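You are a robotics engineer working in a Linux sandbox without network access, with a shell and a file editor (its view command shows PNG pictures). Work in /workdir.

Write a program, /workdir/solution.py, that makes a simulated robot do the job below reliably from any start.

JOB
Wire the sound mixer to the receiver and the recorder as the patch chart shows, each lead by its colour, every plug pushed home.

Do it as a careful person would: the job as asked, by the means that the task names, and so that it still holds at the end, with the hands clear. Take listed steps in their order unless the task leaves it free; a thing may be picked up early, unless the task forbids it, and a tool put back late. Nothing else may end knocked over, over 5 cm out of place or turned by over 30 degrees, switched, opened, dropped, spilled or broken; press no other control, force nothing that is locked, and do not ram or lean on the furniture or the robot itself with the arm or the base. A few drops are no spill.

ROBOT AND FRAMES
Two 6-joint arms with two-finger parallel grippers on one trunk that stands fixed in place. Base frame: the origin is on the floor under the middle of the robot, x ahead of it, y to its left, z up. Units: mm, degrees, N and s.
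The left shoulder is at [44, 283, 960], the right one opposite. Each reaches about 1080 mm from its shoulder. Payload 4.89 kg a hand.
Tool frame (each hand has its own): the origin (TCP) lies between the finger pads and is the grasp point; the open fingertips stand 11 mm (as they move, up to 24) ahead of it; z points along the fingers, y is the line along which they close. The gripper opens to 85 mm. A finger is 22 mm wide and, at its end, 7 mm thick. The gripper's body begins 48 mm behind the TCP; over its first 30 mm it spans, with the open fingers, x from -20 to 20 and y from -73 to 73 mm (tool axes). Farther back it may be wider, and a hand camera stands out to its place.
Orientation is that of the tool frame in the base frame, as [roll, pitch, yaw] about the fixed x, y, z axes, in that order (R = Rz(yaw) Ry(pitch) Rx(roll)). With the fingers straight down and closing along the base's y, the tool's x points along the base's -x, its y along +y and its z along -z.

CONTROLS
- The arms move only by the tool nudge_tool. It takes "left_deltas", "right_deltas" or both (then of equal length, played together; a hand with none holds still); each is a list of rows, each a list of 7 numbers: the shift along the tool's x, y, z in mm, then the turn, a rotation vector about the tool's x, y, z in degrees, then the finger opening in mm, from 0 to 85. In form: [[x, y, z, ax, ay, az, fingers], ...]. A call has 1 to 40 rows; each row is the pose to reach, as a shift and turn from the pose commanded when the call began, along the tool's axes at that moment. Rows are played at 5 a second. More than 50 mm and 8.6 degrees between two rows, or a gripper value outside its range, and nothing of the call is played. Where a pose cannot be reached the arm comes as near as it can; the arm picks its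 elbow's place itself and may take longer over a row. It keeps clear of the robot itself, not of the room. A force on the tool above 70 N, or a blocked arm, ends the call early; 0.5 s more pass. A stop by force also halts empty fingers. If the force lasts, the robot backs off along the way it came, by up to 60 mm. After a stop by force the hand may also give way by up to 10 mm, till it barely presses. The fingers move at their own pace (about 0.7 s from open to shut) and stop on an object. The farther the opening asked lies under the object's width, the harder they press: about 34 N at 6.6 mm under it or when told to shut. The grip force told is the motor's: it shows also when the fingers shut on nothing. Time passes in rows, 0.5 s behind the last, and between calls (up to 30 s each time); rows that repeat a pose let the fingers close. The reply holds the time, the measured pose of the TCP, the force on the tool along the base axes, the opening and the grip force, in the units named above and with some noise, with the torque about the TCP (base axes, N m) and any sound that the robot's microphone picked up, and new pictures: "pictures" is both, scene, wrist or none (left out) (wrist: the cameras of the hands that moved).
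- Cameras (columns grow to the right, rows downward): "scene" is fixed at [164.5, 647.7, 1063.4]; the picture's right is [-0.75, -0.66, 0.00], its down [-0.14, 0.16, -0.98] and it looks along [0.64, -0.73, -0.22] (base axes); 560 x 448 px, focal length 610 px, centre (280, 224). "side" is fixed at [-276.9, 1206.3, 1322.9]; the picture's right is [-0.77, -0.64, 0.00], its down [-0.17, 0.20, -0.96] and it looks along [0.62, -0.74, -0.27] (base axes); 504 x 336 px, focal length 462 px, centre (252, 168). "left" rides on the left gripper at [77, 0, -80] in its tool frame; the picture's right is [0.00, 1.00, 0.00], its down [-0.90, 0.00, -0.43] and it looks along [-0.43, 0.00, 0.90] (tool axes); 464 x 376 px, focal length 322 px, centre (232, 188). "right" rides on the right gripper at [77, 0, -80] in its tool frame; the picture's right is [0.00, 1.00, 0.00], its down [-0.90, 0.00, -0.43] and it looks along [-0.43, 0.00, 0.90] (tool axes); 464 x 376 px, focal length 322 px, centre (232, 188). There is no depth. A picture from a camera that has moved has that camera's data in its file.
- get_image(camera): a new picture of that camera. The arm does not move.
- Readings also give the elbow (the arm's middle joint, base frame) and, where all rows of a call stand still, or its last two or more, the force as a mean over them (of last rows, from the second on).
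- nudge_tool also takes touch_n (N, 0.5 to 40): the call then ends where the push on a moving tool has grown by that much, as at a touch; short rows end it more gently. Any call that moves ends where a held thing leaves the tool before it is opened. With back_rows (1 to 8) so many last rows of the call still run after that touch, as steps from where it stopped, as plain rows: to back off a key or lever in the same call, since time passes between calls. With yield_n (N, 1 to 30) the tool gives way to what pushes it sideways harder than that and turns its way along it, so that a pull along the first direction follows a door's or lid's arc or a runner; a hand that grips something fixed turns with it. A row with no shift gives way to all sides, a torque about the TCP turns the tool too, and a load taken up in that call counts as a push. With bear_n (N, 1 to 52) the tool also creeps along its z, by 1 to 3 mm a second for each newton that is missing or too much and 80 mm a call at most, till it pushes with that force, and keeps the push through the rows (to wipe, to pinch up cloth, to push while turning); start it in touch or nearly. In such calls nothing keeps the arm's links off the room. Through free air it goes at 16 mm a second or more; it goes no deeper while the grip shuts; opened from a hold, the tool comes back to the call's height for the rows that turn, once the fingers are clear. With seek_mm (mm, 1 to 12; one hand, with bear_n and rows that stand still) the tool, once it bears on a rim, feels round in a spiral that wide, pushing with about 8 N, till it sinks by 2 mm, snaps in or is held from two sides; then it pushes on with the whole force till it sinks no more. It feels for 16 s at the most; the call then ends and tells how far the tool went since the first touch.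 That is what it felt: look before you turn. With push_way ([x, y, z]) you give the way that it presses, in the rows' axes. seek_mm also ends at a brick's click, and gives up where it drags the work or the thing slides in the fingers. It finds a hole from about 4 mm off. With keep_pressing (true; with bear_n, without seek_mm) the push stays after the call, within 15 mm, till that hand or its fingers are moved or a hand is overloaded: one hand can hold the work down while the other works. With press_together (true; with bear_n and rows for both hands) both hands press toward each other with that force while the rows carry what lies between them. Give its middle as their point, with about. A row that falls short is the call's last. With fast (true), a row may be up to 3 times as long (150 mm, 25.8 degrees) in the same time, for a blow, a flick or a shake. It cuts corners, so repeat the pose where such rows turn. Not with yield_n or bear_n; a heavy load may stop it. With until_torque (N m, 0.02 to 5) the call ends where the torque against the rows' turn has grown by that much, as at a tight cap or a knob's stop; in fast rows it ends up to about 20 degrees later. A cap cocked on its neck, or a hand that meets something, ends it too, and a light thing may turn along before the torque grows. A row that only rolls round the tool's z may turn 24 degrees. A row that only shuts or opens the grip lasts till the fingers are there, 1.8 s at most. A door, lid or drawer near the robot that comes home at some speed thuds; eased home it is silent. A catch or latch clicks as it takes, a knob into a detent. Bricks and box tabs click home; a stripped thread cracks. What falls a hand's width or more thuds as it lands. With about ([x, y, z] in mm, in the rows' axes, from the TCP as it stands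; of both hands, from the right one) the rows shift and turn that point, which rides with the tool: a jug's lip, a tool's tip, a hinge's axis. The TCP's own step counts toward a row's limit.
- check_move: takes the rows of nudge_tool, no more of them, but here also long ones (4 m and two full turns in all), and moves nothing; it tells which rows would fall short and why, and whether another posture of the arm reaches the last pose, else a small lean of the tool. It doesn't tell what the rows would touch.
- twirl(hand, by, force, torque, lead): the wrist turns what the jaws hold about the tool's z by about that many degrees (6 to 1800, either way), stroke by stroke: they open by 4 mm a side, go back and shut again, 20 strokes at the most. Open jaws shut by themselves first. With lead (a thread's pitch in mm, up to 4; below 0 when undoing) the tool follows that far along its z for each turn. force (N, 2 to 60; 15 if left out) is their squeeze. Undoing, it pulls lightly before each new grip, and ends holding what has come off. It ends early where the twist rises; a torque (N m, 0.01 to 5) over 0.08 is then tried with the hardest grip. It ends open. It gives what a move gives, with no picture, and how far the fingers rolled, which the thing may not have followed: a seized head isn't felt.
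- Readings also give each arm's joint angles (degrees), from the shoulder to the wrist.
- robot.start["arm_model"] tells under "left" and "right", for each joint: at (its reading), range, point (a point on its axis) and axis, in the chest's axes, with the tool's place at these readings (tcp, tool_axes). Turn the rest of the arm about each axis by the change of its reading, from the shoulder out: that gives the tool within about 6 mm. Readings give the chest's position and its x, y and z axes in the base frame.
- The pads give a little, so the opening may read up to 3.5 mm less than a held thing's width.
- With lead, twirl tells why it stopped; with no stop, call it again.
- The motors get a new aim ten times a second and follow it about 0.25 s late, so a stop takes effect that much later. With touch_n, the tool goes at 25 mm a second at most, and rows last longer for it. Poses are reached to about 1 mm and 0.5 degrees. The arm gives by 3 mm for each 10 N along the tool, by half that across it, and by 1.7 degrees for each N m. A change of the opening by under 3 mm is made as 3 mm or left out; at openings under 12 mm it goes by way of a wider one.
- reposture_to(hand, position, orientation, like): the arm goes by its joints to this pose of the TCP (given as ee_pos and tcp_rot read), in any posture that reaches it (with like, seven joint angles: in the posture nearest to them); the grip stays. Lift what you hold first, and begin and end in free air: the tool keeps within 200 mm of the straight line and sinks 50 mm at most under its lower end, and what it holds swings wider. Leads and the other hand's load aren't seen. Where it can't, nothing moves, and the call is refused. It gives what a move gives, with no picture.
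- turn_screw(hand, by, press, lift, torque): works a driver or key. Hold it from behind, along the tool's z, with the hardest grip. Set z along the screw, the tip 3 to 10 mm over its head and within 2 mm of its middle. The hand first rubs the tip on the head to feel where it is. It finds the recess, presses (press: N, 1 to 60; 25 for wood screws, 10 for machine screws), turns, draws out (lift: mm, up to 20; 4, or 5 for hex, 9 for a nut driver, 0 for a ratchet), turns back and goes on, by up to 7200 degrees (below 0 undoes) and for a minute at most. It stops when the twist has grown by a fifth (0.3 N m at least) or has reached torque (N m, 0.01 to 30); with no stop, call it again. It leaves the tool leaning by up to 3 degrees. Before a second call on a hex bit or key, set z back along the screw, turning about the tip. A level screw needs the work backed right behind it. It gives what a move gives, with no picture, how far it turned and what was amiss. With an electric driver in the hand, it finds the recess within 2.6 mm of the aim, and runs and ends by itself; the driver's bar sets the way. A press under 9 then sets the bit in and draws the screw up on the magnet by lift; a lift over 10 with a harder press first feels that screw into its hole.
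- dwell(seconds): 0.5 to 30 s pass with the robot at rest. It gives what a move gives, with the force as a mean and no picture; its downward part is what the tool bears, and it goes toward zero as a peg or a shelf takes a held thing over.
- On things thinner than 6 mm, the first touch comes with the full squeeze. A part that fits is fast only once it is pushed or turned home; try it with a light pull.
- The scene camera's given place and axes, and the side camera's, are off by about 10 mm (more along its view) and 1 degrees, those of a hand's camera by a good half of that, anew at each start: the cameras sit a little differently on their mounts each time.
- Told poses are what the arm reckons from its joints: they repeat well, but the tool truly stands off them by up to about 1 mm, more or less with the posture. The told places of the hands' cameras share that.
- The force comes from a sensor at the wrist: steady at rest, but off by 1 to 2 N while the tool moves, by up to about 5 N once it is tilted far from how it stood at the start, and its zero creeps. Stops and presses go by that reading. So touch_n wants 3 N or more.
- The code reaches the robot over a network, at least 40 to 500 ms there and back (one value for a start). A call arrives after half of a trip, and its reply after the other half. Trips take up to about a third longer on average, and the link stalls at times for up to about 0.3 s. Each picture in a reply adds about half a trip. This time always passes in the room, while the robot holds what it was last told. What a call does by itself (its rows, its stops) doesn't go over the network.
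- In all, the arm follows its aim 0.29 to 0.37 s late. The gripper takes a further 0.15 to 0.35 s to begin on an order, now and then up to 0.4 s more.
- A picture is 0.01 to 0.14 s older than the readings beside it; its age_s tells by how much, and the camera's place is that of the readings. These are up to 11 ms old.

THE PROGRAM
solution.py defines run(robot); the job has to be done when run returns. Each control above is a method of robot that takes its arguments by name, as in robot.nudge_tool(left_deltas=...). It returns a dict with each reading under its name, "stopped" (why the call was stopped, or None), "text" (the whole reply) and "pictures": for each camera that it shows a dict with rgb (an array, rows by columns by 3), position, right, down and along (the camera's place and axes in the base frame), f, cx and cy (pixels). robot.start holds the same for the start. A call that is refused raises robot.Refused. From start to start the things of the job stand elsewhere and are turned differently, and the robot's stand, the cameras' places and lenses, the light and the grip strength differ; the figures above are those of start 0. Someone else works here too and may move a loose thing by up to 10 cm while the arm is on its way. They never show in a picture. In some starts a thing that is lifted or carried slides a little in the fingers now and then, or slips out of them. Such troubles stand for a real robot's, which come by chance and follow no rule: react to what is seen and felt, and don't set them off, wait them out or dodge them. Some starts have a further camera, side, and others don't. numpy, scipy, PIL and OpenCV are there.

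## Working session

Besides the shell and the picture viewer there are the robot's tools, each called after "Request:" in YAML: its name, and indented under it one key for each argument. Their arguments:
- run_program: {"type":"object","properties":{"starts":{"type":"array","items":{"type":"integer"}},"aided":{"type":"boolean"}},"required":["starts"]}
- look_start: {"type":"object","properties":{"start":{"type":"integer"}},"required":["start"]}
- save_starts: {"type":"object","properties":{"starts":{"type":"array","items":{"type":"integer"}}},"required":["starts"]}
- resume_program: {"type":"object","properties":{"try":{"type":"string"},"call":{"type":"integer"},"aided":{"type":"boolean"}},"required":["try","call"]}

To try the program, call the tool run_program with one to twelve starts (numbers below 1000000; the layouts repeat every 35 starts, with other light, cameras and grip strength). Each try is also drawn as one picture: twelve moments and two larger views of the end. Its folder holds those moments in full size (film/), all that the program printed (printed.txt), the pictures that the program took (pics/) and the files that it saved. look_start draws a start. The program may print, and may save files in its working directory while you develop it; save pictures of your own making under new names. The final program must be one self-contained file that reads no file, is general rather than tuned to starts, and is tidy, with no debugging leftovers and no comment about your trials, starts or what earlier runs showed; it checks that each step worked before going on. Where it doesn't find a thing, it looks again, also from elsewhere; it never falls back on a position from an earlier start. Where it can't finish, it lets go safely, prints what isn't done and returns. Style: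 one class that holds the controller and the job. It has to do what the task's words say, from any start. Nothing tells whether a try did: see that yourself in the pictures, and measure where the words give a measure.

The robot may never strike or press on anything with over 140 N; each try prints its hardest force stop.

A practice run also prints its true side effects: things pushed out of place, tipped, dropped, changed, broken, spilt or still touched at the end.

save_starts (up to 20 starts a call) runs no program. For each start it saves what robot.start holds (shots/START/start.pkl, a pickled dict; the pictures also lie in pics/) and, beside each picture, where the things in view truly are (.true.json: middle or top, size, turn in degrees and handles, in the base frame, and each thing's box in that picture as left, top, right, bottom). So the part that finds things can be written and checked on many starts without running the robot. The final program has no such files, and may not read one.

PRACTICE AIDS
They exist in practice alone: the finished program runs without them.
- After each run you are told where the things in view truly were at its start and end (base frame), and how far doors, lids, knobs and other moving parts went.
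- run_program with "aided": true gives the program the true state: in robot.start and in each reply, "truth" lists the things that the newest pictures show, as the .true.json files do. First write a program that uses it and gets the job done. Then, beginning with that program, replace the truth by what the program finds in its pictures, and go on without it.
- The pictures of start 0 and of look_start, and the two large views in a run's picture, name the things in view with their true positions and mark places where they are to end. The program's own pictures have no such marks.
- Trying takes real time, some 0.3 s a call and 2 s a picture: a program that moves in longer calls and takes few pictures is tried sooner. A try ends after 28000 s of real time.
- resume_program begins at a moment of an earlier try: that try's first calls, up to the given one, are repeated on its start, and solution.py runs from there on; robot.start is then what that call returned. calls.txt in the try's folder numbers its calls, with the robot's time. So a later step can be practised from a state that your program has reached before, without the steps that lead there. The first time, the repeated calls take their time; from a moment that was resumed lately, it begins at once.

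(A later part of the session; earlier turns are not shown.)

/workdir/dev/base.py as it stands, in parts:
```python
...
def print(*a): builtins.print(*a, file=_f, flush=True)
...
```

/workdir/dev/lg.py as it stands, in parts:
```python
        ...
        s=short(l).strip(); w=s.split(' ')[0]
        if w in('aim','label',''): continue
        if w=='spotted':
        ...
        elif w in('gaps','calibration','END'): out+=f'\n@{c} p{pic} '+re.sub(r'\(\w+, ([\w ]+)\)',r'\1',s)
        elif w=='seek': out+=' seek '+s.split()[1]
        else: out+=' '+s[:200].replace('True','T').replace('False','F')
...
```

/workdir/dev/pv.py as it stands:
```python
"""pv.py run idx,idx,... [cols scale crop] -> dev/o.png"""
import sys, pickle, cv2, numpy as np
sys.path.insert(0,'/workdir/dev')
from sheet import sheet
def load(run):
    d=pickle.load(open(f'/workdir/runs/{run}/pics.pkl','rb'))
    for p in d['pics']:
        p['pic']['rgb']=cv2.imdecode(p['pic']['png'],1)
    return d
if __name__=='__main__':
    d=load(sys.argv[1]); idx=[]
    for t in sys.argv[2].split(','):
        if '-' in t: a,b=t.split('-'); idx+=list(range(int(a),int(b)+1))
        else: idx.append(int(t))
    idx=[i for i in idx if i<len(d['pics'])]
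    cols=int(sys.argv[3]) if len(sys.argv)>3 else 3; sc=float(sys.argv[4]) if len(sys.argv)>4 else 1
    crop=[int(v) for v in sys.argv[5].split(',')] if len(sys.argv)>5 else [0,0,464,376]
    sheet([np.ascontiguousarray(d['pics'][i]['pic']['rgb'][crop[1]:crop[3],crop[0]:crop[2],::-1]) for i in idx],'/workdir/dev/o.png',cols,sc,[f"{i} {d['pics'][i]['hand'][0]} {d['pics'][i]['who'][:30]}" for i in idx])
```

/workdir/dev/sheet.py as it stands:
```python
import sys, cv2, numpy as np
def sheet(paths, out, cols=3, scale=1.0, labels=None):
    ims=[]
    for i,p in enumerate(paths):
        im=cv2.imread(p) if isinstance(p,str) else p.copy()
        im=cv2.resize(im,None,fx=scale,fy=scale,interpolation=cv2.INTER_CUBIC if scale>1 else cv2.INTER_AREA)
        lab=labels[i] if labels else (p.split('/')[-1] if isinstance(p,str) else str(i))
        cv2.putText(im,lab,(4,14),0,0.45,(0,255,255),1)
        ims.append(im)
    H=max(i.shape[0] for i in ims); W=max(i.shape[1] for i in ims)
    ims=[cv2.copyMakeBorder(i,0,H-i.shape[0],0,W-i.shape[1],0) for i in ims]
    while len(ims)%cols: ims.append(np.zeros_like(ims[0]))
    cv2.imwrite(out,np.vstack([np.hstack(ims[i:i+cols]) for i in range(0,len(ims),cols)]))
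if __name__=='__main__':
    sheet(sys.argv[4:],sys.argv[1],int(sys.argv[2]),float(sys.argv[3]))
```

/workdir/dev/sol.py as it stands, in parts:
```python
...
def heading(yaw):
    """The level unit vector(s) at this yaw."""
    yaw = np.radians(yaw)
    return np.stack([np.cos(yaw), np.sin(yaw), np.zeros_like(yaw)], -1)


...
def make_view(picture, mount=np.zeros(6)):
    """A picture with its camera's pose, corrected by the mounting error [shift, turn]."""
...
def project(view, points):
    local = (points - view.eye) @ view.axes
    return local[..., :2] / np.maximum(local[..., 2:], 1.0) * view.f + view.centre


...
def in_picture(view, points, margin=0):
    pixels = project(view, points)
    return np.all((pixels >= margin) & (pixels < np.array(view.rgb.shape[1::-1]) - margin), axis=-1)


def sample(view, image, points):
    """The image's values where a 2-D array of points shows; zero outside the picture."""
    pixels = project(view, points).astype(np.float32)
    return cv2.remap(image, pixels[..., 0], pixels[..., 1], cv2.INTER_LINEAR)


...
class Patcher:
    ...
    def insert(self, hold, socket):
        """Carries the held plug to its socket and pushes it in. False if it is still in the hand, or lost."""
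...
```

View /workdir/runs/008_start5/film.png

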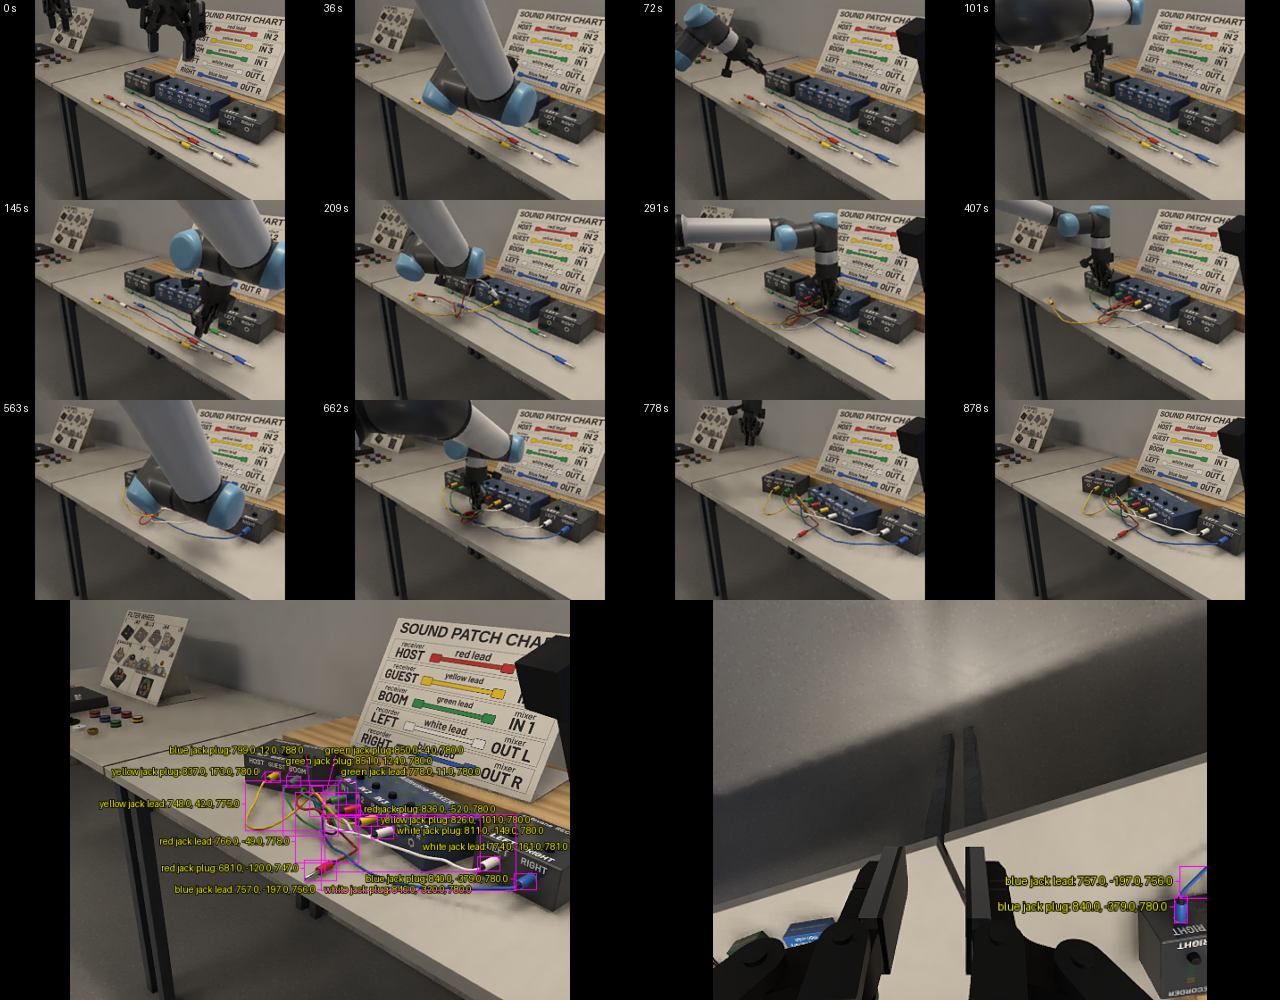

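```bash
cd /workdir && ls shots/0 shots/0/pics; python3 - <<'EOF'
import json,glob,numpy as np
j=json.load(open(glob.glob('shots/0/pics/*scene.true.json')[0])); print(str(j)[:600])
EOF
cat dev/g3.py | head -20
```

```text
shots/0:
pics
start.pkl

shots/0/pics:
000_left.json
000_left.png
000_left.true.json
000_right.json
000_right.png
000_right.true.json
000_scene.json
000_scene.png
000_scene.true.json
000_side.json
000_side.png
000_side.true.json
{'time_s': 0.0, 'things': [{'name': 'red jack lead', 'centre': [691.0, 92.0, 743.0], 'corners': [[700.0, -108.0, 747.0], [700.0, -108.0, 747.0], [681.0, 291.0, 747.0], [681.0, 291.0, 747.0]], 'top_z': 747.0, 'box': [134, 302, 340, 402]}, {'name': 'red jack plug', 'centre': [680.0, 324.0, 747.0], 'size': [13.0, 14.0, 70.0], 'yaw': 3.0, 'tilt': 90, 'foot_top_z': [740.0, 753.0], 'box': [75, 398, 135, 430]}, {'name': 'red jack plug', 'centre': [701.0, -141.0, 747.0], 'size': [13.0, 14.0, 70.0], 'yaw': 3.0, 'tilt': 90, 'foot_top_z': [740.0, 753.0], 'box': [338, 291, 363, 306]}, {'name': 'yellow jac
from g1 import *
from sheet import sheet
e=np.array([1.08,-0.89,5.79,-0.57,-0.29,-0.55])
L=pickle.load(open('runs/003_start0/log.pkl','rb'))
out=[]
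for i in (0,4,5):
    p=L[i][1]['pictures']['left']
    s=8; u,v=np.meshgrid(np.arange(-50*s,50*s+1)/s,np.arange(-15*s,15*s+1)/s)
    a=np.radians(92.7); d=np.array([np.cos(a),np.sin(a),0]); n=np.cross([0,0,1],d)
    X=np.array([680.3,324,747])+u[...,None]*d+v[...,None]*n
    m=proj(p,X,e).astype(np.float32); im=cv2.remap(p['rgb'],m[...,0],m[...,1],cv2.INTER_CUBIC)[...,::-1].copy()
    for k in range(-40,41,5): cv2.line(im,(400+k*s,0),(400+k*s,25 if k%10==0 else 12),(255,0,255),1); cv2.line(im,(400+k*s,100),(400+k*s,140),(255,0,255),1)
    for k in (-7,7): cv2.line(im,(0,120+k*s),(800,120+k*s),(255,255,0),1)
    out.append(im)
sc=cv2.imread('shots/13/pics/000_scene.png')[0:240,100:380]; out.append(cv2.resize((255*(sc/255.)**0.5).astype(np.uint8),None,fx=1,fy=1))
sheet(out[:3],'dev/o.png',1)
a=cv2.imread('dev/o.png'); b=cv2.resize(out[3],None,fx=3,fy=3,interpolation=cv2.INTER_CUBIC)
sheet([a,b],'dev/o.png',2)
```

```bash
cd /workdir && cat > dev/g5.py <<'EOF'
import sys; sys.path.insert(0,'/workdir/dev')
from sol import *
import json,glob,pickle
from sheet import sheet
ims=[]
for s in range(35):
    things={}
    for f in glob.glob(f'shots/{s}/pics/*.true.json'):
        for t in json.load(open(f))['things']: things[(t['name'],tuple(t['centre']))]=t
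    yaw={1:45,13:-45}.get(s,0)
    leads=[np.array(t['centre']) for t in things.values() if 'jack lead' in t['name']]
    mx=[t for t in things.values() if t['name']=='sound mixer']
    c=np.mean(leads,0); a,l=heading(float(yaw)),heading(yaw+90.)
    oth=[(t['name'][:10],int((t['centre']-c)@a),int((t['centre']-c)@l)) for t in things.values() if not any(w in t['name'] for w in('jack','sound','micro'))]
    print(s,c.round()[:2],[int((m['centre']-c)@l) for m in mx],sorted(oth,key=lambda o:abs(o[2]))[:3])
    st=pickle.load(open(f'shots/{s}/start.pkl','rb'))
    u,d=np.meshgrid(np.arange(900,-900,-3.),np.arange(200,-200,-3.))
    g=np.r_[c[:2],740]+u[...,None]*l+d[...,None]*a
    im=np.zeros(u.shape+(3,),np.uint8)
    for k in ('scene','side','left','right'):
        if k in st['pictures']:
            v=make_view(st['pictures'][k]); m=in_picture(v,g)&(((g-v.eye)@v.axes[:,2])>50)
            if k in('left','right'): m&=project(v,g)[...,1]<200
            if k=='side': m&=im.sum(2)==0
            im[m]=sample(v,v.rgb,g)[m][:,::-1]
    for x in (-600,600): cv2.line(im,(300+x//3,0),(300+x//3,140),(255,0,255))
    ims.append(im)
sheet(ims,'dev/o.png',3,1)
EOF
python3 dev/g5.py
```

```text
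0 [701. -11.] [] []
1 [761. 333.] [] []
2 [694.  27.] [] []
3 [755. -24.] [] []
4 [705.  31.] [] []
5 [751. -43.] [] []
6 [747. -84.] [] []
7 [749.  77.] [] []
8 [759. -34.] [] []
9 [705.  50.] [] []
10 [764. -82.] [] []
11 [757.  31.] [] []
12 [753. -79.] [] []
13 [ 549. -456.] [] []
14 [744.  38.] [] []
15 [711.  96.] [] []
16 [708.  15.] [] []
17 [708.  14.] [] []
18 [704. -46.] [] []
19 [752.  -6.] [] []
20 [753.  62.] [] []
21 [757. -37.] [] []
22 [773. -15.] [] []
23 [707.  22.] [] []
24 [750.   2.] [] []
25 [702.  -1.] [] []
26 [700.  99.] [] []
27 [705.  46.] [] []
28 [702.  17.] [] []
29 [760.  24.] [] []
30 [756.   5.] [] []
31 [756. -17.] [] []
32 [763.  92.] [] []
33 [756. -23.] [] []
34 [706.   1.] [] []
```

View /workdir/dev/o.png

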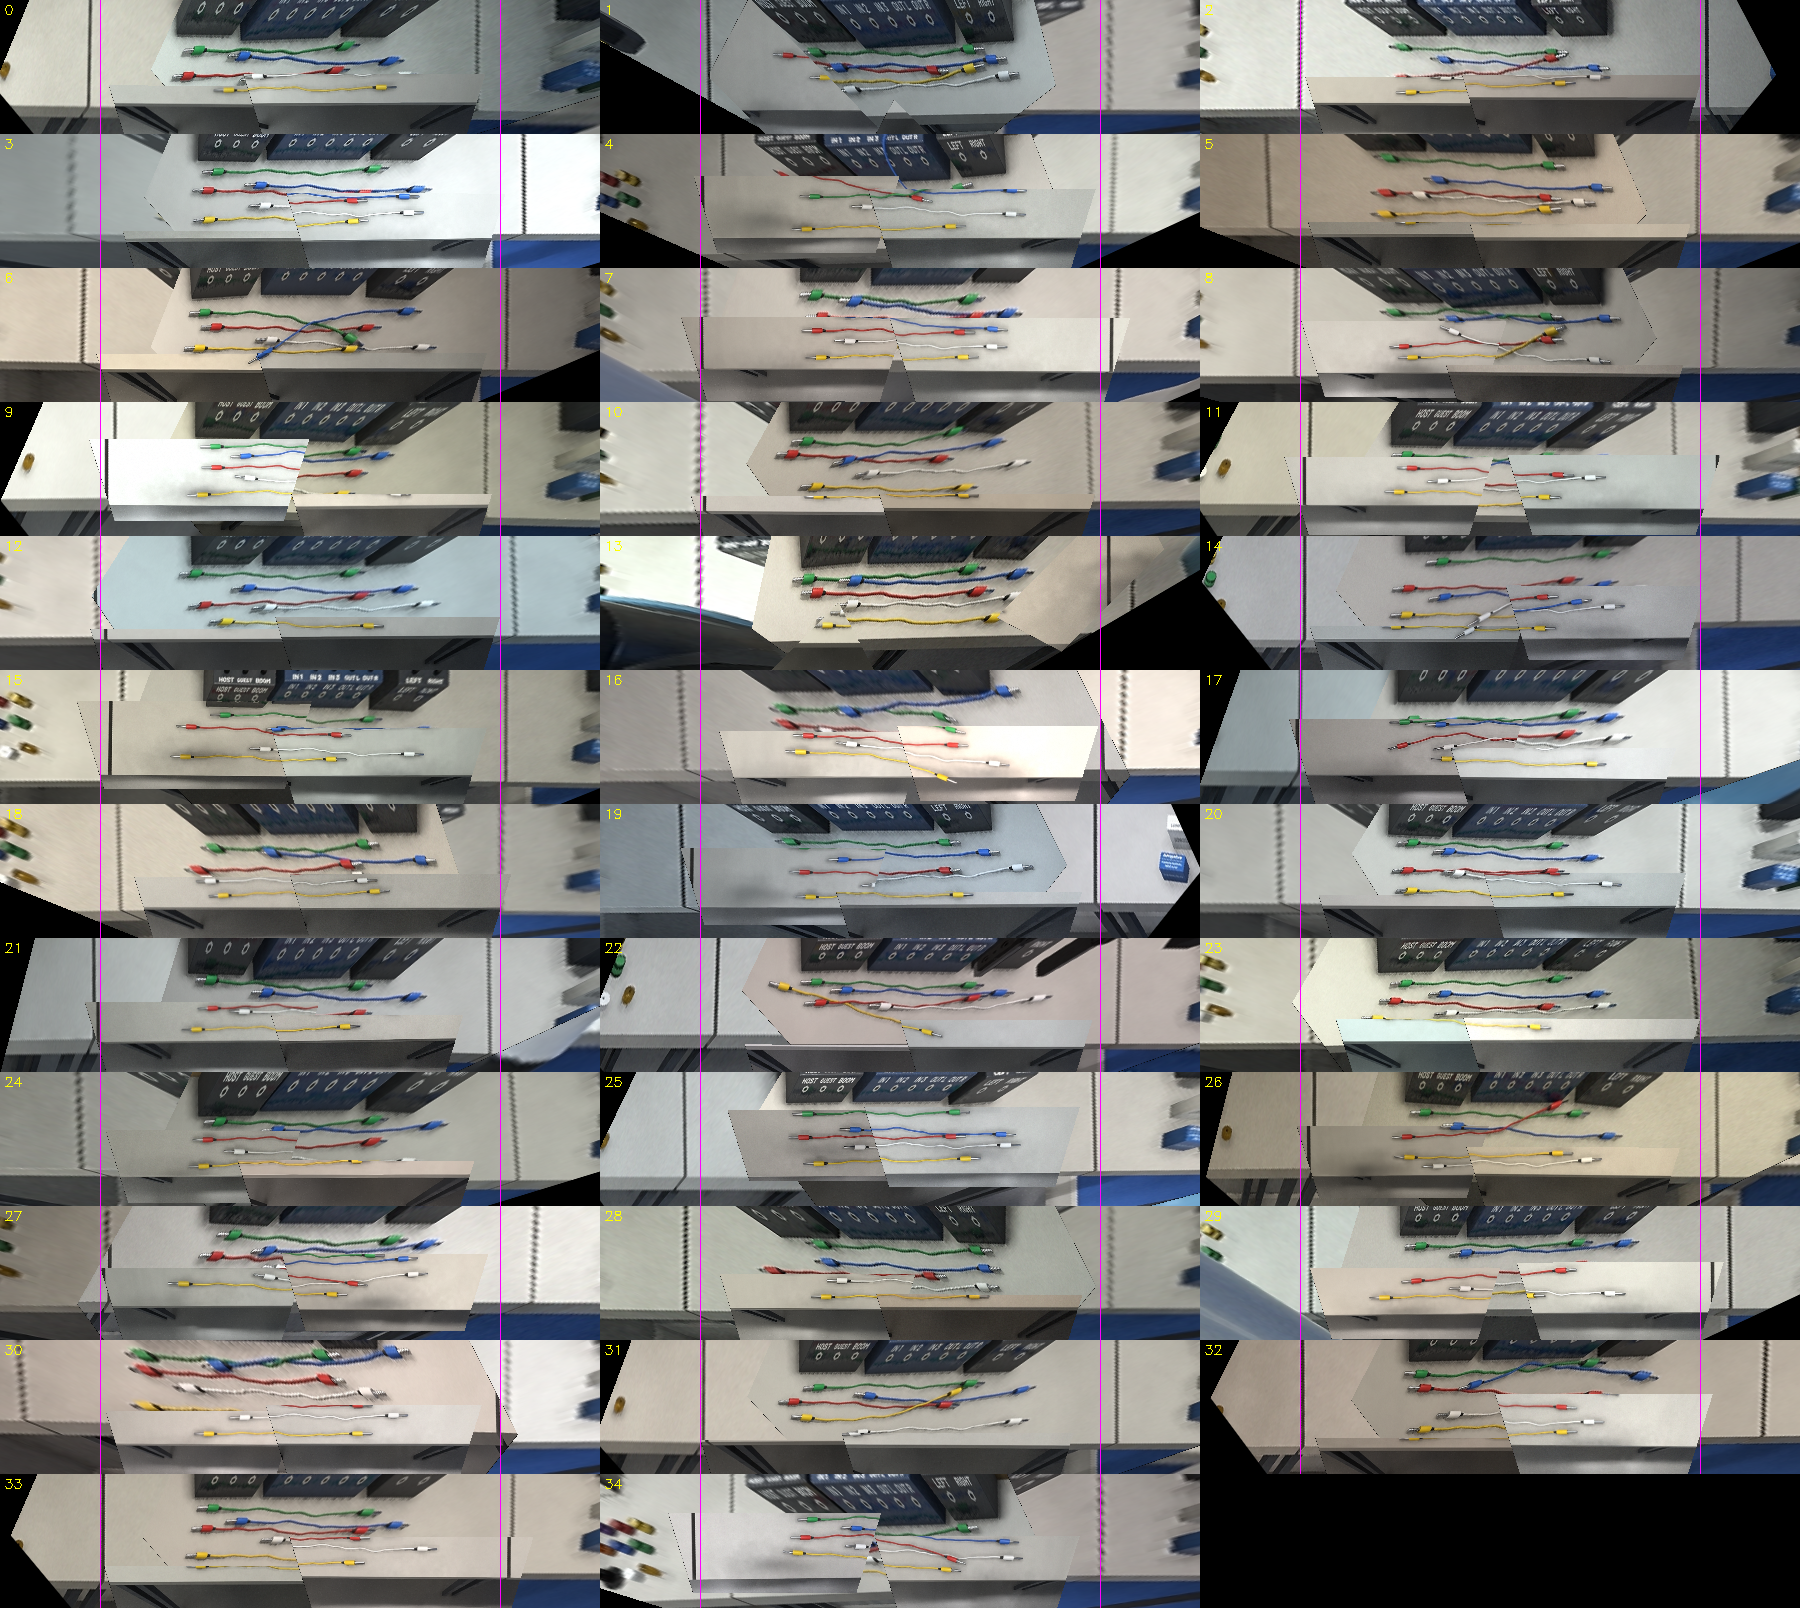

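```bash
cd /workdir && sed -i "s/elif w=='seek': out+=' seek '+s.split()\[1\]/elif w=='seek': out+=' seek '+' '.join(s.split()[1:3])/" dev/lg.py && python3 - <<'EOF'
p=open('/workdir/dev/lg.py').read()
p=p.replace("        if w in('aim','label',''): continue","        if w in('aim','label','') or not l.startswith('#'): continue")
p=p.replace("for m in re.findall(r'\\((\\w+), \\[(\\S+), (\\S+), (\\S+), (\\S+)\\], (\\S+)\\)',s))","for m in re.findall(r'\\((\\w+), \\[(\\S+), (\\S+), (\\S+), (\\S+)\\], (\\S+)\\)',s) if m[0]!='white' or float(m[5])>0.5)")
open('/workdir/dev/lg.py','w').write(p)
EOF
python3 dev/lg.py 008_start1 | cut -c1-330; python3 dev/lg.py 008_start4 | cut -c1-300 | head -24
```

```text
@21 p9 calibration left 42 [0.3 0.5 2.9 0.4 0.2 -0.2 779.9 834.3 358.8 47.3 671.2 544 45.1] [0.2 0.3 0.6] | see13:b644/456/138(0.83),y572/474/136(0.79),r541/596/130(0.78),w624/383/140(0.74),g628/537/137(0.52) | see14:y906/180/328(0.89),r829/253/310(0.84),g944/219/314(0.69),w623/386/136(0.55) | see15:y906/180/327(0.81),b969/151/3
@38 p17 IN 3 [906.1 180 746.6 327 ] l r0 t0 c4.6 landed -0.2 closed18 0.0 h-0.3 h0.0 box20[834.2 358.6 47.3] 0.94 h0.2 entered T 9.1 pushed T 32.9 | see22:r829/254/310(0.8)
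@63 p22 IN 2 [828.7 253.7 746.6 309.5] l r0 t0 c0.9 landed -0.2 closed23 0.2 h0.0 h0.4 box25[835.5 359.6 47.4] 0.91 h-0.3 entered T 9.3 pushed T 37.2 | see27:w623/384/140(0.79),w533/419/136(0.61),w573/467/145(0.59)
@88 p27 OUT L [623.1 384 746.6 139.5] l r0 t0 c0.0 landed -0.1 closed28 0.8 h0.2 h-0.7 box30[837.6 363.2 46.3] 0.94 h-0.1 entered T 8.7 pushed T 37.2 | see32:b641/454/130(0.87)
@113 p32 OUT R [641.1 453.7 746.6 130.5] l r0 t0 c0.0 landed -0.2 closed33 1.4 h0.0 h0.0 box35[842.3 364.8 47.9] 0.79 h0.2 entered F 4.4 <STOP@132> seek 31.2 ght_grip_width: pull 11.8 | see37:b976/143/314(0.89)
@140 p37 RIGHT [975.6 142.9 746.6 313.5] l r5 t10 c23.8 landed -0.2 closed38 -0.1 h-0.5 h-0.1 box40[1006 195.9 47.6] 0.91 h-0.1 entered T 8.9 pushed T 38.8 | see42:g630/535/136(0.86)
@165 p42 BOOM [629.6 535.1 746.6 135.5] l r-17 t0 c17.0 landed 0.2 closed43 0.2 h0.2 h0.2 box45[671.1 543.6 45.1] 0.92 h-0.5 entered T 6.0 pushed T 32.5 | see47: | see48: | see49:y577/339/124(0.84) | see50: | see51: | see52: | see53:r797/367/334(0.5) | see54:w976/83/16(0.8)
@208 p54 LEFT [976.5 83.2 746.6 15.5] l r0 t20 c15.7 landed -0.4 closed55 0.4 h-0.7 h-0.3 box57[1010.7 199.8 48.5] 0.85 h-0.5 entered T 9.0 pushed F 26.3 seek 27.1 3, pull 5.7 | see59: | see60:g930/227/337(0.77)
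@239 p60 IN 1 [930 226.6 746.6 337 ] l r5 t0 c15.1 landed -0.4 closed61 0.2 h-0.1 h-0.5 box63[841.4 364.9 47.5] 0.74 h-0.7 entered T 8.9 pushed T 43.6 | see65: | see66: | see67: | see68: | see69: | see70: | see71: | see72: | see73:r826/314/6(0.39),r781/301/364(0.36) | see74: | see75:
@326 p96 END filled 8 failures {HOST: 2, GUEST: 1, IN 1: 1} real 500

@22 p9 calibration right 34 [-6 1.8 3.3 0.1 -0.3 0.2 780.3 798.1 16.2 0.1 806.7 -223.8 3.3] [0.2 0.3 0.5]
@43 p19 calibration left 42 [4.9 2.2 0.8 0.3 -0.3 -0.1 780.3 797.4 16.1 0.3 809.5 260.5 0.2] [0.2 0.2 0.3] | see20:y621/316/92(0.83),w686/136/88(0.76),g717/292/87(0.69),r821/400/246(0.53) | see21:y629/-131/271(0.88),r711/-34/258(0.85),g766/-148/288(0.79),w685/139/89(0.63),b818/133/106(0.53) | see22:
@53 p23 IN 2 [711.5 -34.3 747 256.5] r r0 t0 c0.0 landed -0.5 closed24 0.2 h0.0 h0.4 box26[797.4 16.4 0.1] 0.87 h0.4 entered T 8.8 pushed T 33.1 | see28:w684/140/86(0.62)
@79 p28 OUT L [684.1 140.5 747 86.5] l r0 t0 c0.0 landed -1.1 closed29 -1.3 h0.2 h0.2 box31[812.3 9 -0.3] 0.15 box31[779.6 -3.3 9.3] 0.84 h-0.1 entered T 8.6 pushed T 39.2 | see33:y628/-131/282(0.81)
@105 p33 IN 3 [628 -131 747 281.5] r r0 t0 c0.0 landed -0.5 closed34 0.6 h0.2 h0.4 box36[789.1 -3.6 10.7] 0.79 h1.2 entered T 5.0 pushed F 24.7 <STOP@125> seek 26.1 ht_grip_width: pull 1.8 | see38:y632/-130/283(0.83) | see39: | see40: | see41: | see42:w732/-184/210(0.6) | see43:g777/-204/284(0.78) |
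@156 p44 IN 1 [777.4 -203.7 747 287 ] r r20 t0 c25.6 landed 0.1 closed45 0.6 h0.2 h-0.1 box47[793 1 8.4] 0.69 h0.0 entered T 8.5 pushed T 59.7 | see49: | see50:g725/244/120(0.84) | see51:g724/245/121(0.87)
@188 p51 BOOM [723.7 245.4 747 121 ] l r0 t0 c0.0 landed -0.9 closed52 -0.4 h0.0 h-0.1 box54[809 260.3 0.2] 0.92 h-0.5 entered T 9.1 pushed T 32.7 | see56: | see57:r760/221/74(0.73) | see58:r761/225/73(0.72) | see59: | see60: | see61: | see62: | see63:b735/-311/278(0.84) | see64: | see65:b735/-311/2
@251 p71 RIGHT [735.2 -311.6 747 277 ] r r0 t0 c0.0 landed -0.7 closed72 -0.4 h0.2 h0.6 box74[807.3 -223.7 3.3] 0.9 h0.4 entered T 9.0 pushed T 31.0 | see76:y632/-131/282(0.82)
@276 p76 IN 3 [631.7 -130.6 747 281.5] r r0 t0 c0.0 landed -0.7 closed77 0.0 h-1.3 h-1.0 box79[808.4 10.6 1.4] 0.87 h-1.3 entered F 0.4 <STOP@295> seek 34.3 h: | see81:y620/322/78(0.91)
@303 p81 GUEST [619.7 322.3 747 77.5] l r0 t0 c0.0 landed -0.8 closed82 -0.4 h0.0 h0.0 box84[810.2 259.9 0.7] 0.92 h-0.3 entered T 8.8 pushed T 31.3 | see86:r762/226/74(0.74) | see87:w720/-160/192(0.52) | see88:w720/-160/192(0.58) | see89: | see90: | see91: | see92: | see93: | see94: | see95:w720/-1
@374 p103 OUT R [863.3 -57.3 818 335.5] r r0 t0 c17.1 landed 0.5 closed104 -0.5 h-0.1 h0.2 box106[811.9 11.8 -0 ] 0.75 h0.2 entered T 9.3 pushed T 31.3 | see108: | see109:r740/11/78(0.37) | see110: | see111: | see112:r734/9/240(0.43) | see113:r740/9/78(0.37) | see114:r740/10/78(0.37) | see115:r740/1
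@530 p158 gaps {OUT L: -0.6, OUT R: -0.8, IN 3: 4.7, IN 1: -0.4, IN 2: -0.4} box159[794 259.7 0.8] 0.08 box159[734.9 179.8 -6.9] 0.19 box160[794.2 257.2 0.6] 0.06 box160[683.2 207.1 -14.9] 0.2 box161[794.9 263.3 0.1] 0.04 box161[684.7 211.7 -15.2] 0.18 box162[792 259.5 -0.7] 0.07 box162[686.5 215.4 
@544 p162 gaps {GUEST: None, BOOM: None} box163[807.8 -224.3 3.6] 0.97
@547 p163 gaps {RIGHT: -0.6} | see164: | see165: | see166: | see167: | see168:w724/-175/195(0.52) | see169:w878/-425/324(0.51) | see170: | see171: | see172: | see173: | see174: | see175: box176[811.8 12.4 -0.1] 0.93
@581 p176 gaps {OUT L: -0.6, OUT R: -0.8, IN 3: 4.7, IN 1: -0.4, IN 2: -0.4}
@587 p176 gaps {} box177[807.5 -224.2 3.6] 0.97
@590 p177 gaps {RIGHT: -0.6} | see178: | see179: | see180: | see181: | see182:w724/-174/196(0.54) | see183:w874/-426/324(0.57) | see184: | see185: | see186: | see187: | see188: | see189: | see190: | see191: | see192: | see193: | see194: | see195: | see196:w724/-174/196(0.61) | see197: | see198: | se
@676 p209 gaps {OUT L: -0.2, OUT R: -0.6, IN 3: 4.7, IN 1: -0.6, IN 2: -0.4}
@682 p209 gaps {} box210[808.1 -224.2 3.8] 0.97
@685 p210 gaps {RIGHT: -0.2}
@686 p210 END filled 6 failures {HOST: 4, IN 3: 1, LEFT: 4, OUT R: 1} real 764
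```

```bash
cd /workdir && python3 dev/lg.py 008_start4 530 535 | cut -c1-200; python3 dev/lg.py 008_start4 122 128| cut -c1-230;  python3 dev/lg.py 008_start1 130 135| cut -c1-230; python3 dev/lg.py 008_start1 224 228 | cut -c1-230; grep -h "stopped in" runs/008_start*/log.txt | cut -c1-150 | sort | uniq -c;  python3 dev/pv.py 008_start4 158,159,161,95,112,57 3 1
```

```text
530 984.0 r view<look<inspect [736.5 12.1 920.8 -0.1 0.3 27.9] F [-1.6 0.6 -1.1] w 22.4 PIC158 
 box mixer [812 12.8 -0.2] 0.93
 gaps {(mixer, OUT L): -0.6, (mixer, OUT R): -0.8, (mixer, IN 3): 4.7, (mixer, IN 1): -0.4, (mixer, IN 2): -0.4}
531 988.4 r park<travel [483.8 -574.7 1050.7 -20 0.1 0.2] F [0.4 -0.7 0.3] w 22.4 
532 989.4 l travel<reseat [645.5 126.7 923 162.2 5.9 -8.3] F [-1.3 -1.2 0.4] w 22.4 [left hand out of reach, approached as far as the arm can: row 1 (row 1: joint 6 at its end (1 is at the should]
533 990.4 l travel<reseat [645.9 127.5 923.1 162.2 5.9 -8.3] F [-1.3 -0.8 -0.1] w 22.4 [left hand out of reach, approached as far as the arm can: row 1 (row 1: joint 6 at its end (1 is at the should]
534 991.3 l reseat<verify [646.8 128.2 922.3 162.2 5.9 -8.3] F [-1.3 -0.4 -0.3] w 22.4 [left hand out of reach, approached as far as the arm can: row 1 (row 1: joint 6 at its end (1 is at the should]
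535 992.7 l set_fingers<release<reseat<verify [646.8 128.2 922.4 162.2 5.9 -8.3] F [-1.2 -0.4 -0.3] w 22.4 
122 234.5 r view<insert<wire [736.7 -13.7 798.5 10.7 0.1 0.2] F [-0.8 -0.6 0.6] w 13.2 PIC37 
 hold 1.2
123 237.2 r insert<wire [748.7 -11.8 796.2 10.7 -0.4 -0.1] F [0.5 0.5 -0.9] w 13.2 TOUCH 
 entered True 5.0
124 240.9 r push_home<insert [767.5 -4.9 795.4 10.4 0.1 -0.5] F [1.4 1.7 -1.2] w 13.2 TOUCH 
 pushed False 24.7
125 248.8 r push_home<insert<wire [768.6 -3.5 795.5 9.4 -0 -2 ] F [-0.2 1.3 -0.9] w 13.2 STOP stopped in row 5 (right hand): it sank and bears again, or is held from two sides; the commanded pose is now the measured one [the right
 seek 26.1 ht_grip_width: 13.2
right_grasp_force: 36.2
right_joint angles: [20.9, 57.1, 0.0, 55.4, 110.6, 89.6, 11.6]
right_elbow: [391.0, -285.9, 1191.0]
right joints allow a turn about the tools z of: [160.0, -180.0]
the right tool went since the first touch: [1.3, 1.5, 0.1]
chest position: [-0.1, -0.2, 959.9]
chest axes: [[1.0, 0.0, 0.0], [-0.0, 1.0, 0.0], [0.0, 0.0, 1.0]]
stopped in row 5 (right hand): it sank and bears again, or is held from two sides; the commanded pose is now the measured one
126 249.8 r push_home<insert [763.1 -4.5 795.6 9.4 -0.1 -1.9] F [4.4 2.2 -0.7] w 13.2 
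127 251.4 r insert<wire [756.3 -5.9 795.8 9.5 0 -2.1] F [0.8 0.9 0.7] w 13.2 
 pull 1.8
128 253.2 r insert<wire [713.3 -18 797.2 10.6 -0.2 0.4] F [0.9 0.2 0.8] w 13.2 
130 267.0 l view<insert<wire [880.5 257 797.3 48 0 0 ] F [-1 -0.2 -0.5] w 14.0 PIC36 
 hold 0.2
131 269.7 l insert<wire [887.7 265.7 796.8 47.9 0 -0.2] F [-0.5 -0.3 -0.3] w 14.0 TOUCH 
 entered False 4.4
132 276.4 l push_home<insert<wire [906.5 284.9 792.4 48.5 0.6 -6.1] F [-2.5 -2.4 0 ] w 12.8 STOP stopped in row 5 (left hand): it sank and bears again, or is held from two sides; the commanded pose is now the measured one [the lef
 seek 31.2 ght_grip_width: 22.0
right_grasp_force: 0.0
right_joint angles: [-37.4, -7.2, 0.0, 110.5, 103.5, 89.8, -17.6]
right_elbow: [22.1, -382.0, 1381.9]
left joints allow a turn about the tools z of: [220.0, -120.0]
the left tool went since the first touch: [13.4, 14.1, -3.9]
chest position: [0.1, 0.1, 960.0]
chest axes: [[1.0, 0.0, 0.0], [-0.0, 1.0, 0.0], [0.0, 0.0, 1.0]]
stopped in row 5 (left hand): it sank and bears again, or is held from two sides; the commanded pose is now the measured one
133 277.5 l push_home<insert [903.8 283.1 792.9 48.4 0.6 -5.6] F [6 5.3 0.4] w 12.8 
134 279.4 l insert<wire [900.6 280.1 792.4 48.4 0.7 -5.4] F [7.1 8.5 0.4] w 13.2 
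 pull 11.8
135 281.8 l set_fingers<release<insert<wire [900.6 280.3 792.4 48.4 0.7 -5.4] F [0 0.6 0.4] w 22.4 
224 458.7 l insert<wire [946.8 173.8 800.2 48.2 -0.2 19.9] F [-0.4 0.3 -0.7] w 14.0 
 aim [-0.7 0 0.4 -0.2 -0.2 -0.3]
225 459.8 l view<insert<wire [946.8 173.8 800.2 48.2 -0.2 19.9] F [-0.4 0.2 -0.5] w 14.0 PIC58 
 hold -0.5
226 462.6 l insert<wire [958.4 185.6 800.3 48.4 0 20.2] F [0.7 -1.5 -0.5] w 13.6 
 entered True 9.0
227 466.4 l push_home<insert [968.5 199.8 800.1 48 0.6 19.6] F [-3.9 2.3 2.3] w 13.6 TOUCH 
 pushed False 26.3
228 484.0 l push_home<insert<wire [964.4 204.4 800.3 48.1 -4.3 21.1] F [-10.8 -5.3 4 ] w 14.0 [the left tool went since the first touch: [-4.0, 4.5, 0.2]]
 seek 27.1 3, 160.2]
right_wrist_force: [0.1, 0.9, 1.2]
right_mean force: [0.27, 0.83, 1.23]
right_moment: [-0.14, 0.01, 0.01]
right_grip_width: 22.0
right_grasp_force: 0.2
right_joint angles: [-37.4, -7.2, 0.0, 110.5, 103.5, 89.8, -17.6]
right_elbow: [22.1, -382.0, 1381.9]
left joints allow a turn about the tools z of: [230.0, -110.0]
the left tool went since the first touch: [-4.0, 4.5, 0.2]
chest position: [-0.3, -0.1, 960.0]
chest axes: [[1.0, 0.0, 0.0], [0.0, 1.0, 0.0], [-0.0, -0.0, 1.0]]
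      1 105 211.3 r insert<wire [ 561.8 -420.7  860.4   -1.6   -0.3   21.8] F [ 0.3 -1.   0. ] w 0.0 STOP stopped in row 10 (right hand): the held thing left 
      1 125 248.8 r push_home<insert<wire [768.6  -3.5 795.5   9.4  -0.   -2. ] F [-0.2  1.3 -0.9] w 13.2 STOP stopped in row 5 (right hand): it sank and bear
      1 132 276.4 l push_home<insert<wire [906.5 284.9 792.4  48.5   0.6  -6.1] F [-2.5 -2.4  0. ] w 12.8 STOP stopped in row 5 (left hand): it sank and bears
      1 148 288.2 r pick<wire [ 668.4 -386.9  842.6   40.4   -0.1   -0.1] F [ 0.  -0.7 -0.9] w 0.0 STOP stopped in row 2 (right hand): the held thing left the
      1 155 290.5 l push_home<insert<wire [846.3 -89.7 797.9  -0.3  -0.9   3.9] F [-6.   2.3  1.2] w 13.6 STOP stopped in row 5 (left hand): it sank and bears
      1 179 346.2 r push_home<insert<wire [ 772.9 -355.2  797.7  -43.9   -0.5   -3.7] F [-1.1  0.  -1. ] w 14.0 STOP stopped in row 5 (right hand): it sank an
      1 245 469.4 l view<pick<wire [673.5 250.  839.4  71.8  -0.   -0.2] F [-0.6  0.1 -0.2] w 0.0 STOP stopped in row 1 (left hand): the held thing left the t
      1 248 473.1 r push_home<insert<wire [ 737.5 -390.4  797.7  -44.3   -0.7   -3.4] F [-0.8  1.6  2.6] w 14.0 STOP stopped in row 5 (right hand): it sank an
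      1 295 590.7 r push_home<insert<wire [797.2  11.6 797.6  -0.1   0.4  -6. ] F [-1.6  0.1  2.9] w 13.9 STOP stopped in row 5 (right hand): it sank and bear
      1 299 569.9 r push_home<insert<wire [ 563.5 -561.8  795.8  -45.1   -1.8   -5.1] F [-2.7  1.4  0.7] w 13.3 STOP stopped in row 5 (right hand): it sank an
      1 405 742.7 r pick<wire [783.5 -15.1 822.4  59.9   0.2  19.7] F [1.1 1.5 0.1] w 13.6 STOP stopped in row 1 (right hand): the held thing left the tool; t
      1 436 811.0 r push_home<reseat<verify [827.7 -49.  799.7 -14.5  -0.9  -3.5] F [-1.9  0.1  0.7] w 13.6 STOP stopped in row 5 (right hand): it sank and be
      2 stopped in row 5 (left hand): it sank and bears again, or is held from two sides; the commanded pose is now the measured one
      6 stopped in row 5 (right hand): it sank and bears again, or is held from two sides; the commanded pose is now the measured one
```

View /workdir/dev/o.png

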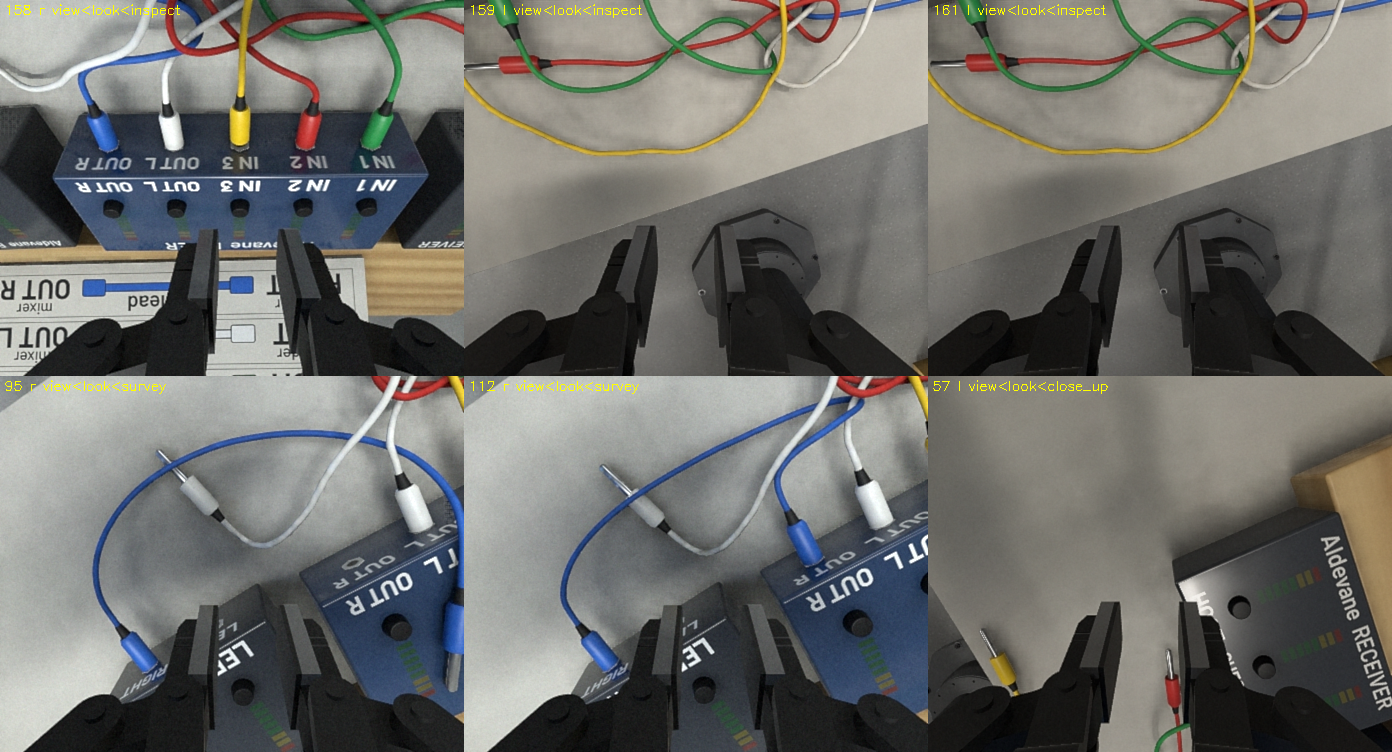

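```bash
cd /workdir && python3 - <<'EOF'
import pickle,numpy as np
np.set_printoptions(precision=2,suppress=True,linewidth=200)
for s in (0,13):
    st=pickle.load(open(f'shots/{s}/start.pkl','rb'))
    for h in ('left','right'):
        m=st['arm_model'][h]; print(s,h,'at',m['at'],'range',m['range'])
        if s==0: print(np.array(m['point']).tolist(),np.array(m['axis']).round(2).tolist(),m['tcp'],m['tool_axes'])
EOF
grep -h "out of reach" runs/008_start*/log.txt | sed 's/.*row [0-9]*: //' | cut -c1-40 | sort | uniq -c; grep -n "out of reach" runs/008_start4/log.txt | head -3 | cut -c1-120; python3 dev/lg.py 008_start4 83 90 | cut -c1-120; python3 dev/lg.py 008_start4 64 70 | cut -c1-120;  grep -B3 -A1 "out of reach" runs/008_start4/log.txt | head -8 | cut -c1-130; grep "out of reach" runs/008_start1/log.txt | head -3 | cut -c1-200
```

```text
0 left at [6.6, -2.2, 0.0, 103.14, 100.91, 89.96, 6.6] range [[-170.0, 170.0], [-95.0, 112.0], [0.0, 0.0], [2.0, 164.0], [-66.0, 273.0], [-170.0, 170.0], [-175.0, 175.0]]
[[60.0, 420.0, 0.0], [44.1, 282.9, 0.0], [44.1, 282.9, 0.0], [43.0, 414.9, 424.7], [425.3, 370.7, 350.3], [410.7, 244.5, 350.3], [510.0, 232.9, 250.2]] [[0.0, 0.0, -1.0], [0.12, 0.99, 0.0], [0.0, 0.0, 0.0], [0.12, 0.99, 0.0], [-0.12, -0.99, 0.0], [0.99, -0.12, -0.0], [0.0, 0.0, 1.0]] [509.9, 232.9, 108.2] [[-1.0, 0.0, 0.0007], [0.0, 1.0, -0.0006], [-0.0007, -0.0006, -1.0]]
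0 right at [10.01, 0.4, 0.0, 94.93, 95.4, 89.95, 10.04] range [[-170.0, 170.0], [-95.0, 112.0], [0.0, 0.0], [2.0, 164.0], [-66.0, 273.0], [-170.0, 170.0], [-175.0, 175.0]]
[[60.0, -420.0, 0.0], [36.0, -284.1, 0.0], [36.0, -284.1, 0.0], [61.7, -412.6, 425.0], [446.1, -344.8, 388.5], [424.0, -219.7, 388.5], [522.6, -202.2, 288.6]] [[0.0, 0.0, 1.0], [-0.17, 0.98, 0.0], [0.0, 0.0, 0.0], [-0.17, 0.98, 0.0], [0.17, -0.98, 0.0], [-0.98, -0.17, -0.0], [0.0, 0.0, -1.0]] [522.7, -202.1, 146.6] [[-1.0, 0.0005, -0.0008], [0.0005, 1.0, 0.001], [0.0008, 0.001, -1.0]]
13 left at [29.65, 23.1, 0.0, 77.99, 101.14, 89.96, 29.6] range [[-170.0, 170.0], [-95.0, 112.0], [0.0, 0.0], [2.0, 164.0], [-66.0, 273.0], [-170.0, 170.0], [-175.0, 175.0]]
13 right at [-88.39, 3.65, 0.0, 106.35, 110.0, 90.01, -88.38] range [[-170.0, 170.0], [-95.0, 112.0], [0.0, 0.0], [2.0, 164.0], [-66.0, 273.0], [-170.0, 170.0], [-175.0, 175.0]]
      1 joint 3 at its end (1 is at the should',
    117 joint 6 at its end (1 is at the should']
      1 the arm would meet the other arm; sh']
      2 the arm would meet the robot's body"]
479:337 673.0 l travel<look [626.8   9.5 910.5 150.5   0.2  -9. ] F [-1.1 -0.4  0.2] w 22.4   ['left hand out of reach, 
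480:338 674.0 l travel<look [628.3   8.  909.4 150.5   0.2  -9. ] F [-0.9 -0.3 -0.2] w 22.4   ['left hand out of reach, 
483:340 676.2 l travel<look [629.2   6.8 910.4 150.4   0.4  -9.5] F [-1.  -0.9 -0.5] w 22.4   ['left hand out of reach, 
83 160.0 l pick<wire [683.6 139.9 774 86.6 0.3 -0.3] F [-0.9 -0.4 -0.4] w 22.4 
84 162.6 l pick<wire [684.3 139.4 763.6 86.6 0 0 ] F [-0.7 -0.2 0.6] w 22.4 TOUCH 
 landed -1.1
85 163.5 l pick<wire [684.3 139.3 763.6 86.6 -0.1 0.1] F [-0.7 -0.5 0.1] w 22.4 
86 165.3 l set_fingers<close_on<pick<wire [684.2 139.3 763.9 86.6 -0.1 0.1] F [-0.5 -0.2 0.2] w 13.9 
87 166.3 l view<close_on<pick [684.2 139.3 763.9 86.6 -0.1 0.1] F [-0.5 -0.2 0.1] w 13.9 PIC29 
 closed -1.3 (left, middle=([-1.1, 0 , 16.9]), tilt=0.1, taken_at=([684.2, 139.3, 763.9, 86.6, -0.1, 0.1]))
88 167.4 l pick<wire [683.2 127.6 789 86.7 0 0.1] F [-0.4 0.1 -0.4] w 13.9 
89 168.6 l pick<wire [683 112.4 839.3 86.7 -0.1 0.1] F [-0.9 -0.5 -1.3] w 13.9 
90 169.6 l view<pick<wire [683 112.5 839.2 86.7 -0.1 0.1] F [-0.8 -0.5 -1.2] w 13.9 PIC30 
 hold 0.2
64 118.4 r view<pick<wire [717.5 -7.6 839.7 -103.4 -0.1 0 ] F [1.1 -0.1 0.3] w 13.9 PIC25 
 hold 0.0
65 122.9 r insert<wire [700.5 65.6 878.4 0.3 0.2 40.1] F [-1.7 0.2 -3 ] w 13.9 
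66 123.9 r view<insert<wire [700.5 65.5 878.6 0.4 0.3 40.1] F [-2 0.3 -3.1] w 13.9 PIC26 
 hold 0.4
 box mixer [797.4 16.4 0.1] 0.87
67 126.0 r insert<wire [726.7 66.7 822.8 0.2 -0.1 0 ] F [0.1 0.4 -0.4] w 13.9 
68 127.9 r insert<wire [737.5 66 797.4 0.2 -0.2 0.1] F [-0.6 -0.1 0 ] w 13.9 
69 128.9 r insert<wire [744.8 66.3 797.8 -0.3 0.2 -0.3] F [0.1 0 -0.6] w 13.9 
 aim [0.2 -0 0.2 -0.4 0.2 -0.3]
70 129.9 r view<insert<wire [744.8 66.3 797.8 -0.3 0.2 -0.3] F [0 -0.1 -0.4] w 13.9 PIC27 
 hold 0.4
# spotted [('white', [720.2, -159.6, 747.0, 192.5], 0.58), ('white', [759.1, -155.3, 747.0, -0.5], 0.38), ('white', [533.1, -283.3
335 667.6 r park<travel [ 482.9 -573.2 1051.9  -19.9   -0.1    0.3] F [0.4 0.2 0.4] w 22.4   
336 672.0 l travel<look [625.   15.9 912.3 149.4   0.2  -8.9] F [-0.9 -0.6 -0.7] w 22.4   
337 673.0 l travel<look [626.8   9.5 910.5 150.5   0.2  -9. ] F [-1.1 -0.4  0.2] w 22.4   ['left hand out of reach, approached as 
338 674.0 l travel<look [628.3   8.  909.4 150.5   0.2  -9. ] F [-0.9 -0.3 -0.2] w 22.4   ['left hand out of reach, approached as 
339 675.0 l view<look<close_up [628.3   8.1 909.4 150.5   0.2  -9. ] F [-0.9 -0.2 -0.1] w 22.4  PIC89 
# spotted []
340 676.2 l travel<look [629.2   6.8 910.4 150.4   0.4  -9.5] F [-1.  -0.9 -0.5] w 22.4   ['left hand out of reach, approached as 
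```

```bash
cd /workdir && python3 - <<'EOF'
import sys; sys.path.insert(0,'/workdir/dev')
from pv import *
d=load('008_start5'); e=load('008_start4')
L=[d['pics'][i] for i in (23,24,38,40)]+[e['pics'][i] for i in (20,21)]
sheet([np.ascontiguousarray(p['pic']['rgb'][:,:,::-1]) for p in L],'dev/o.png',3,1)
EOF
python3 dev/lg.py 008_start5 50 53 | cut -c1-150
```

```text
50 89.3 r view<look<survey [767.5 -330.3 974.9 -0 0.1 -9.8] F [0.6 -0.1 -0.3] w 21.9 PIC22 
 spotted [(blue, [761.3, -363.0, 747.2, 268.5], 0.89), (white, [718.7, -311.3, 747.2, 268.5], 0.85), (yellow, [696.4, -212.8, 747.2, 272.5], 0.83), (r
51 93.1 r travel<look [775.3 122.5 865.6 88.8 0.3 -1.8] F [0.6 0.1 -0.5] w 21.9 
52 95.0 r travel<look [777.3 121.7 834.6 88.7 0 -2.1] F [-0.3 -0.1 -0.1] w 21.9 
53 95.8 r view<look<close_up [777.4 121.8 834.9 88.7 0 -2.1] F [0.1 0 0.2] w 21.9 PIC23 
 spotted [(blue, [775.7, 85.5, 747.2, 268.0], 0.59)]
 pick (mixer, OUT R) [775.7 85.5 747.2 268 ] (right, roll=0, tilt=0, cost=4.5, direct=True) [0 0 0 0 0 0 0] [6 4 6 4 7 7 9]
```

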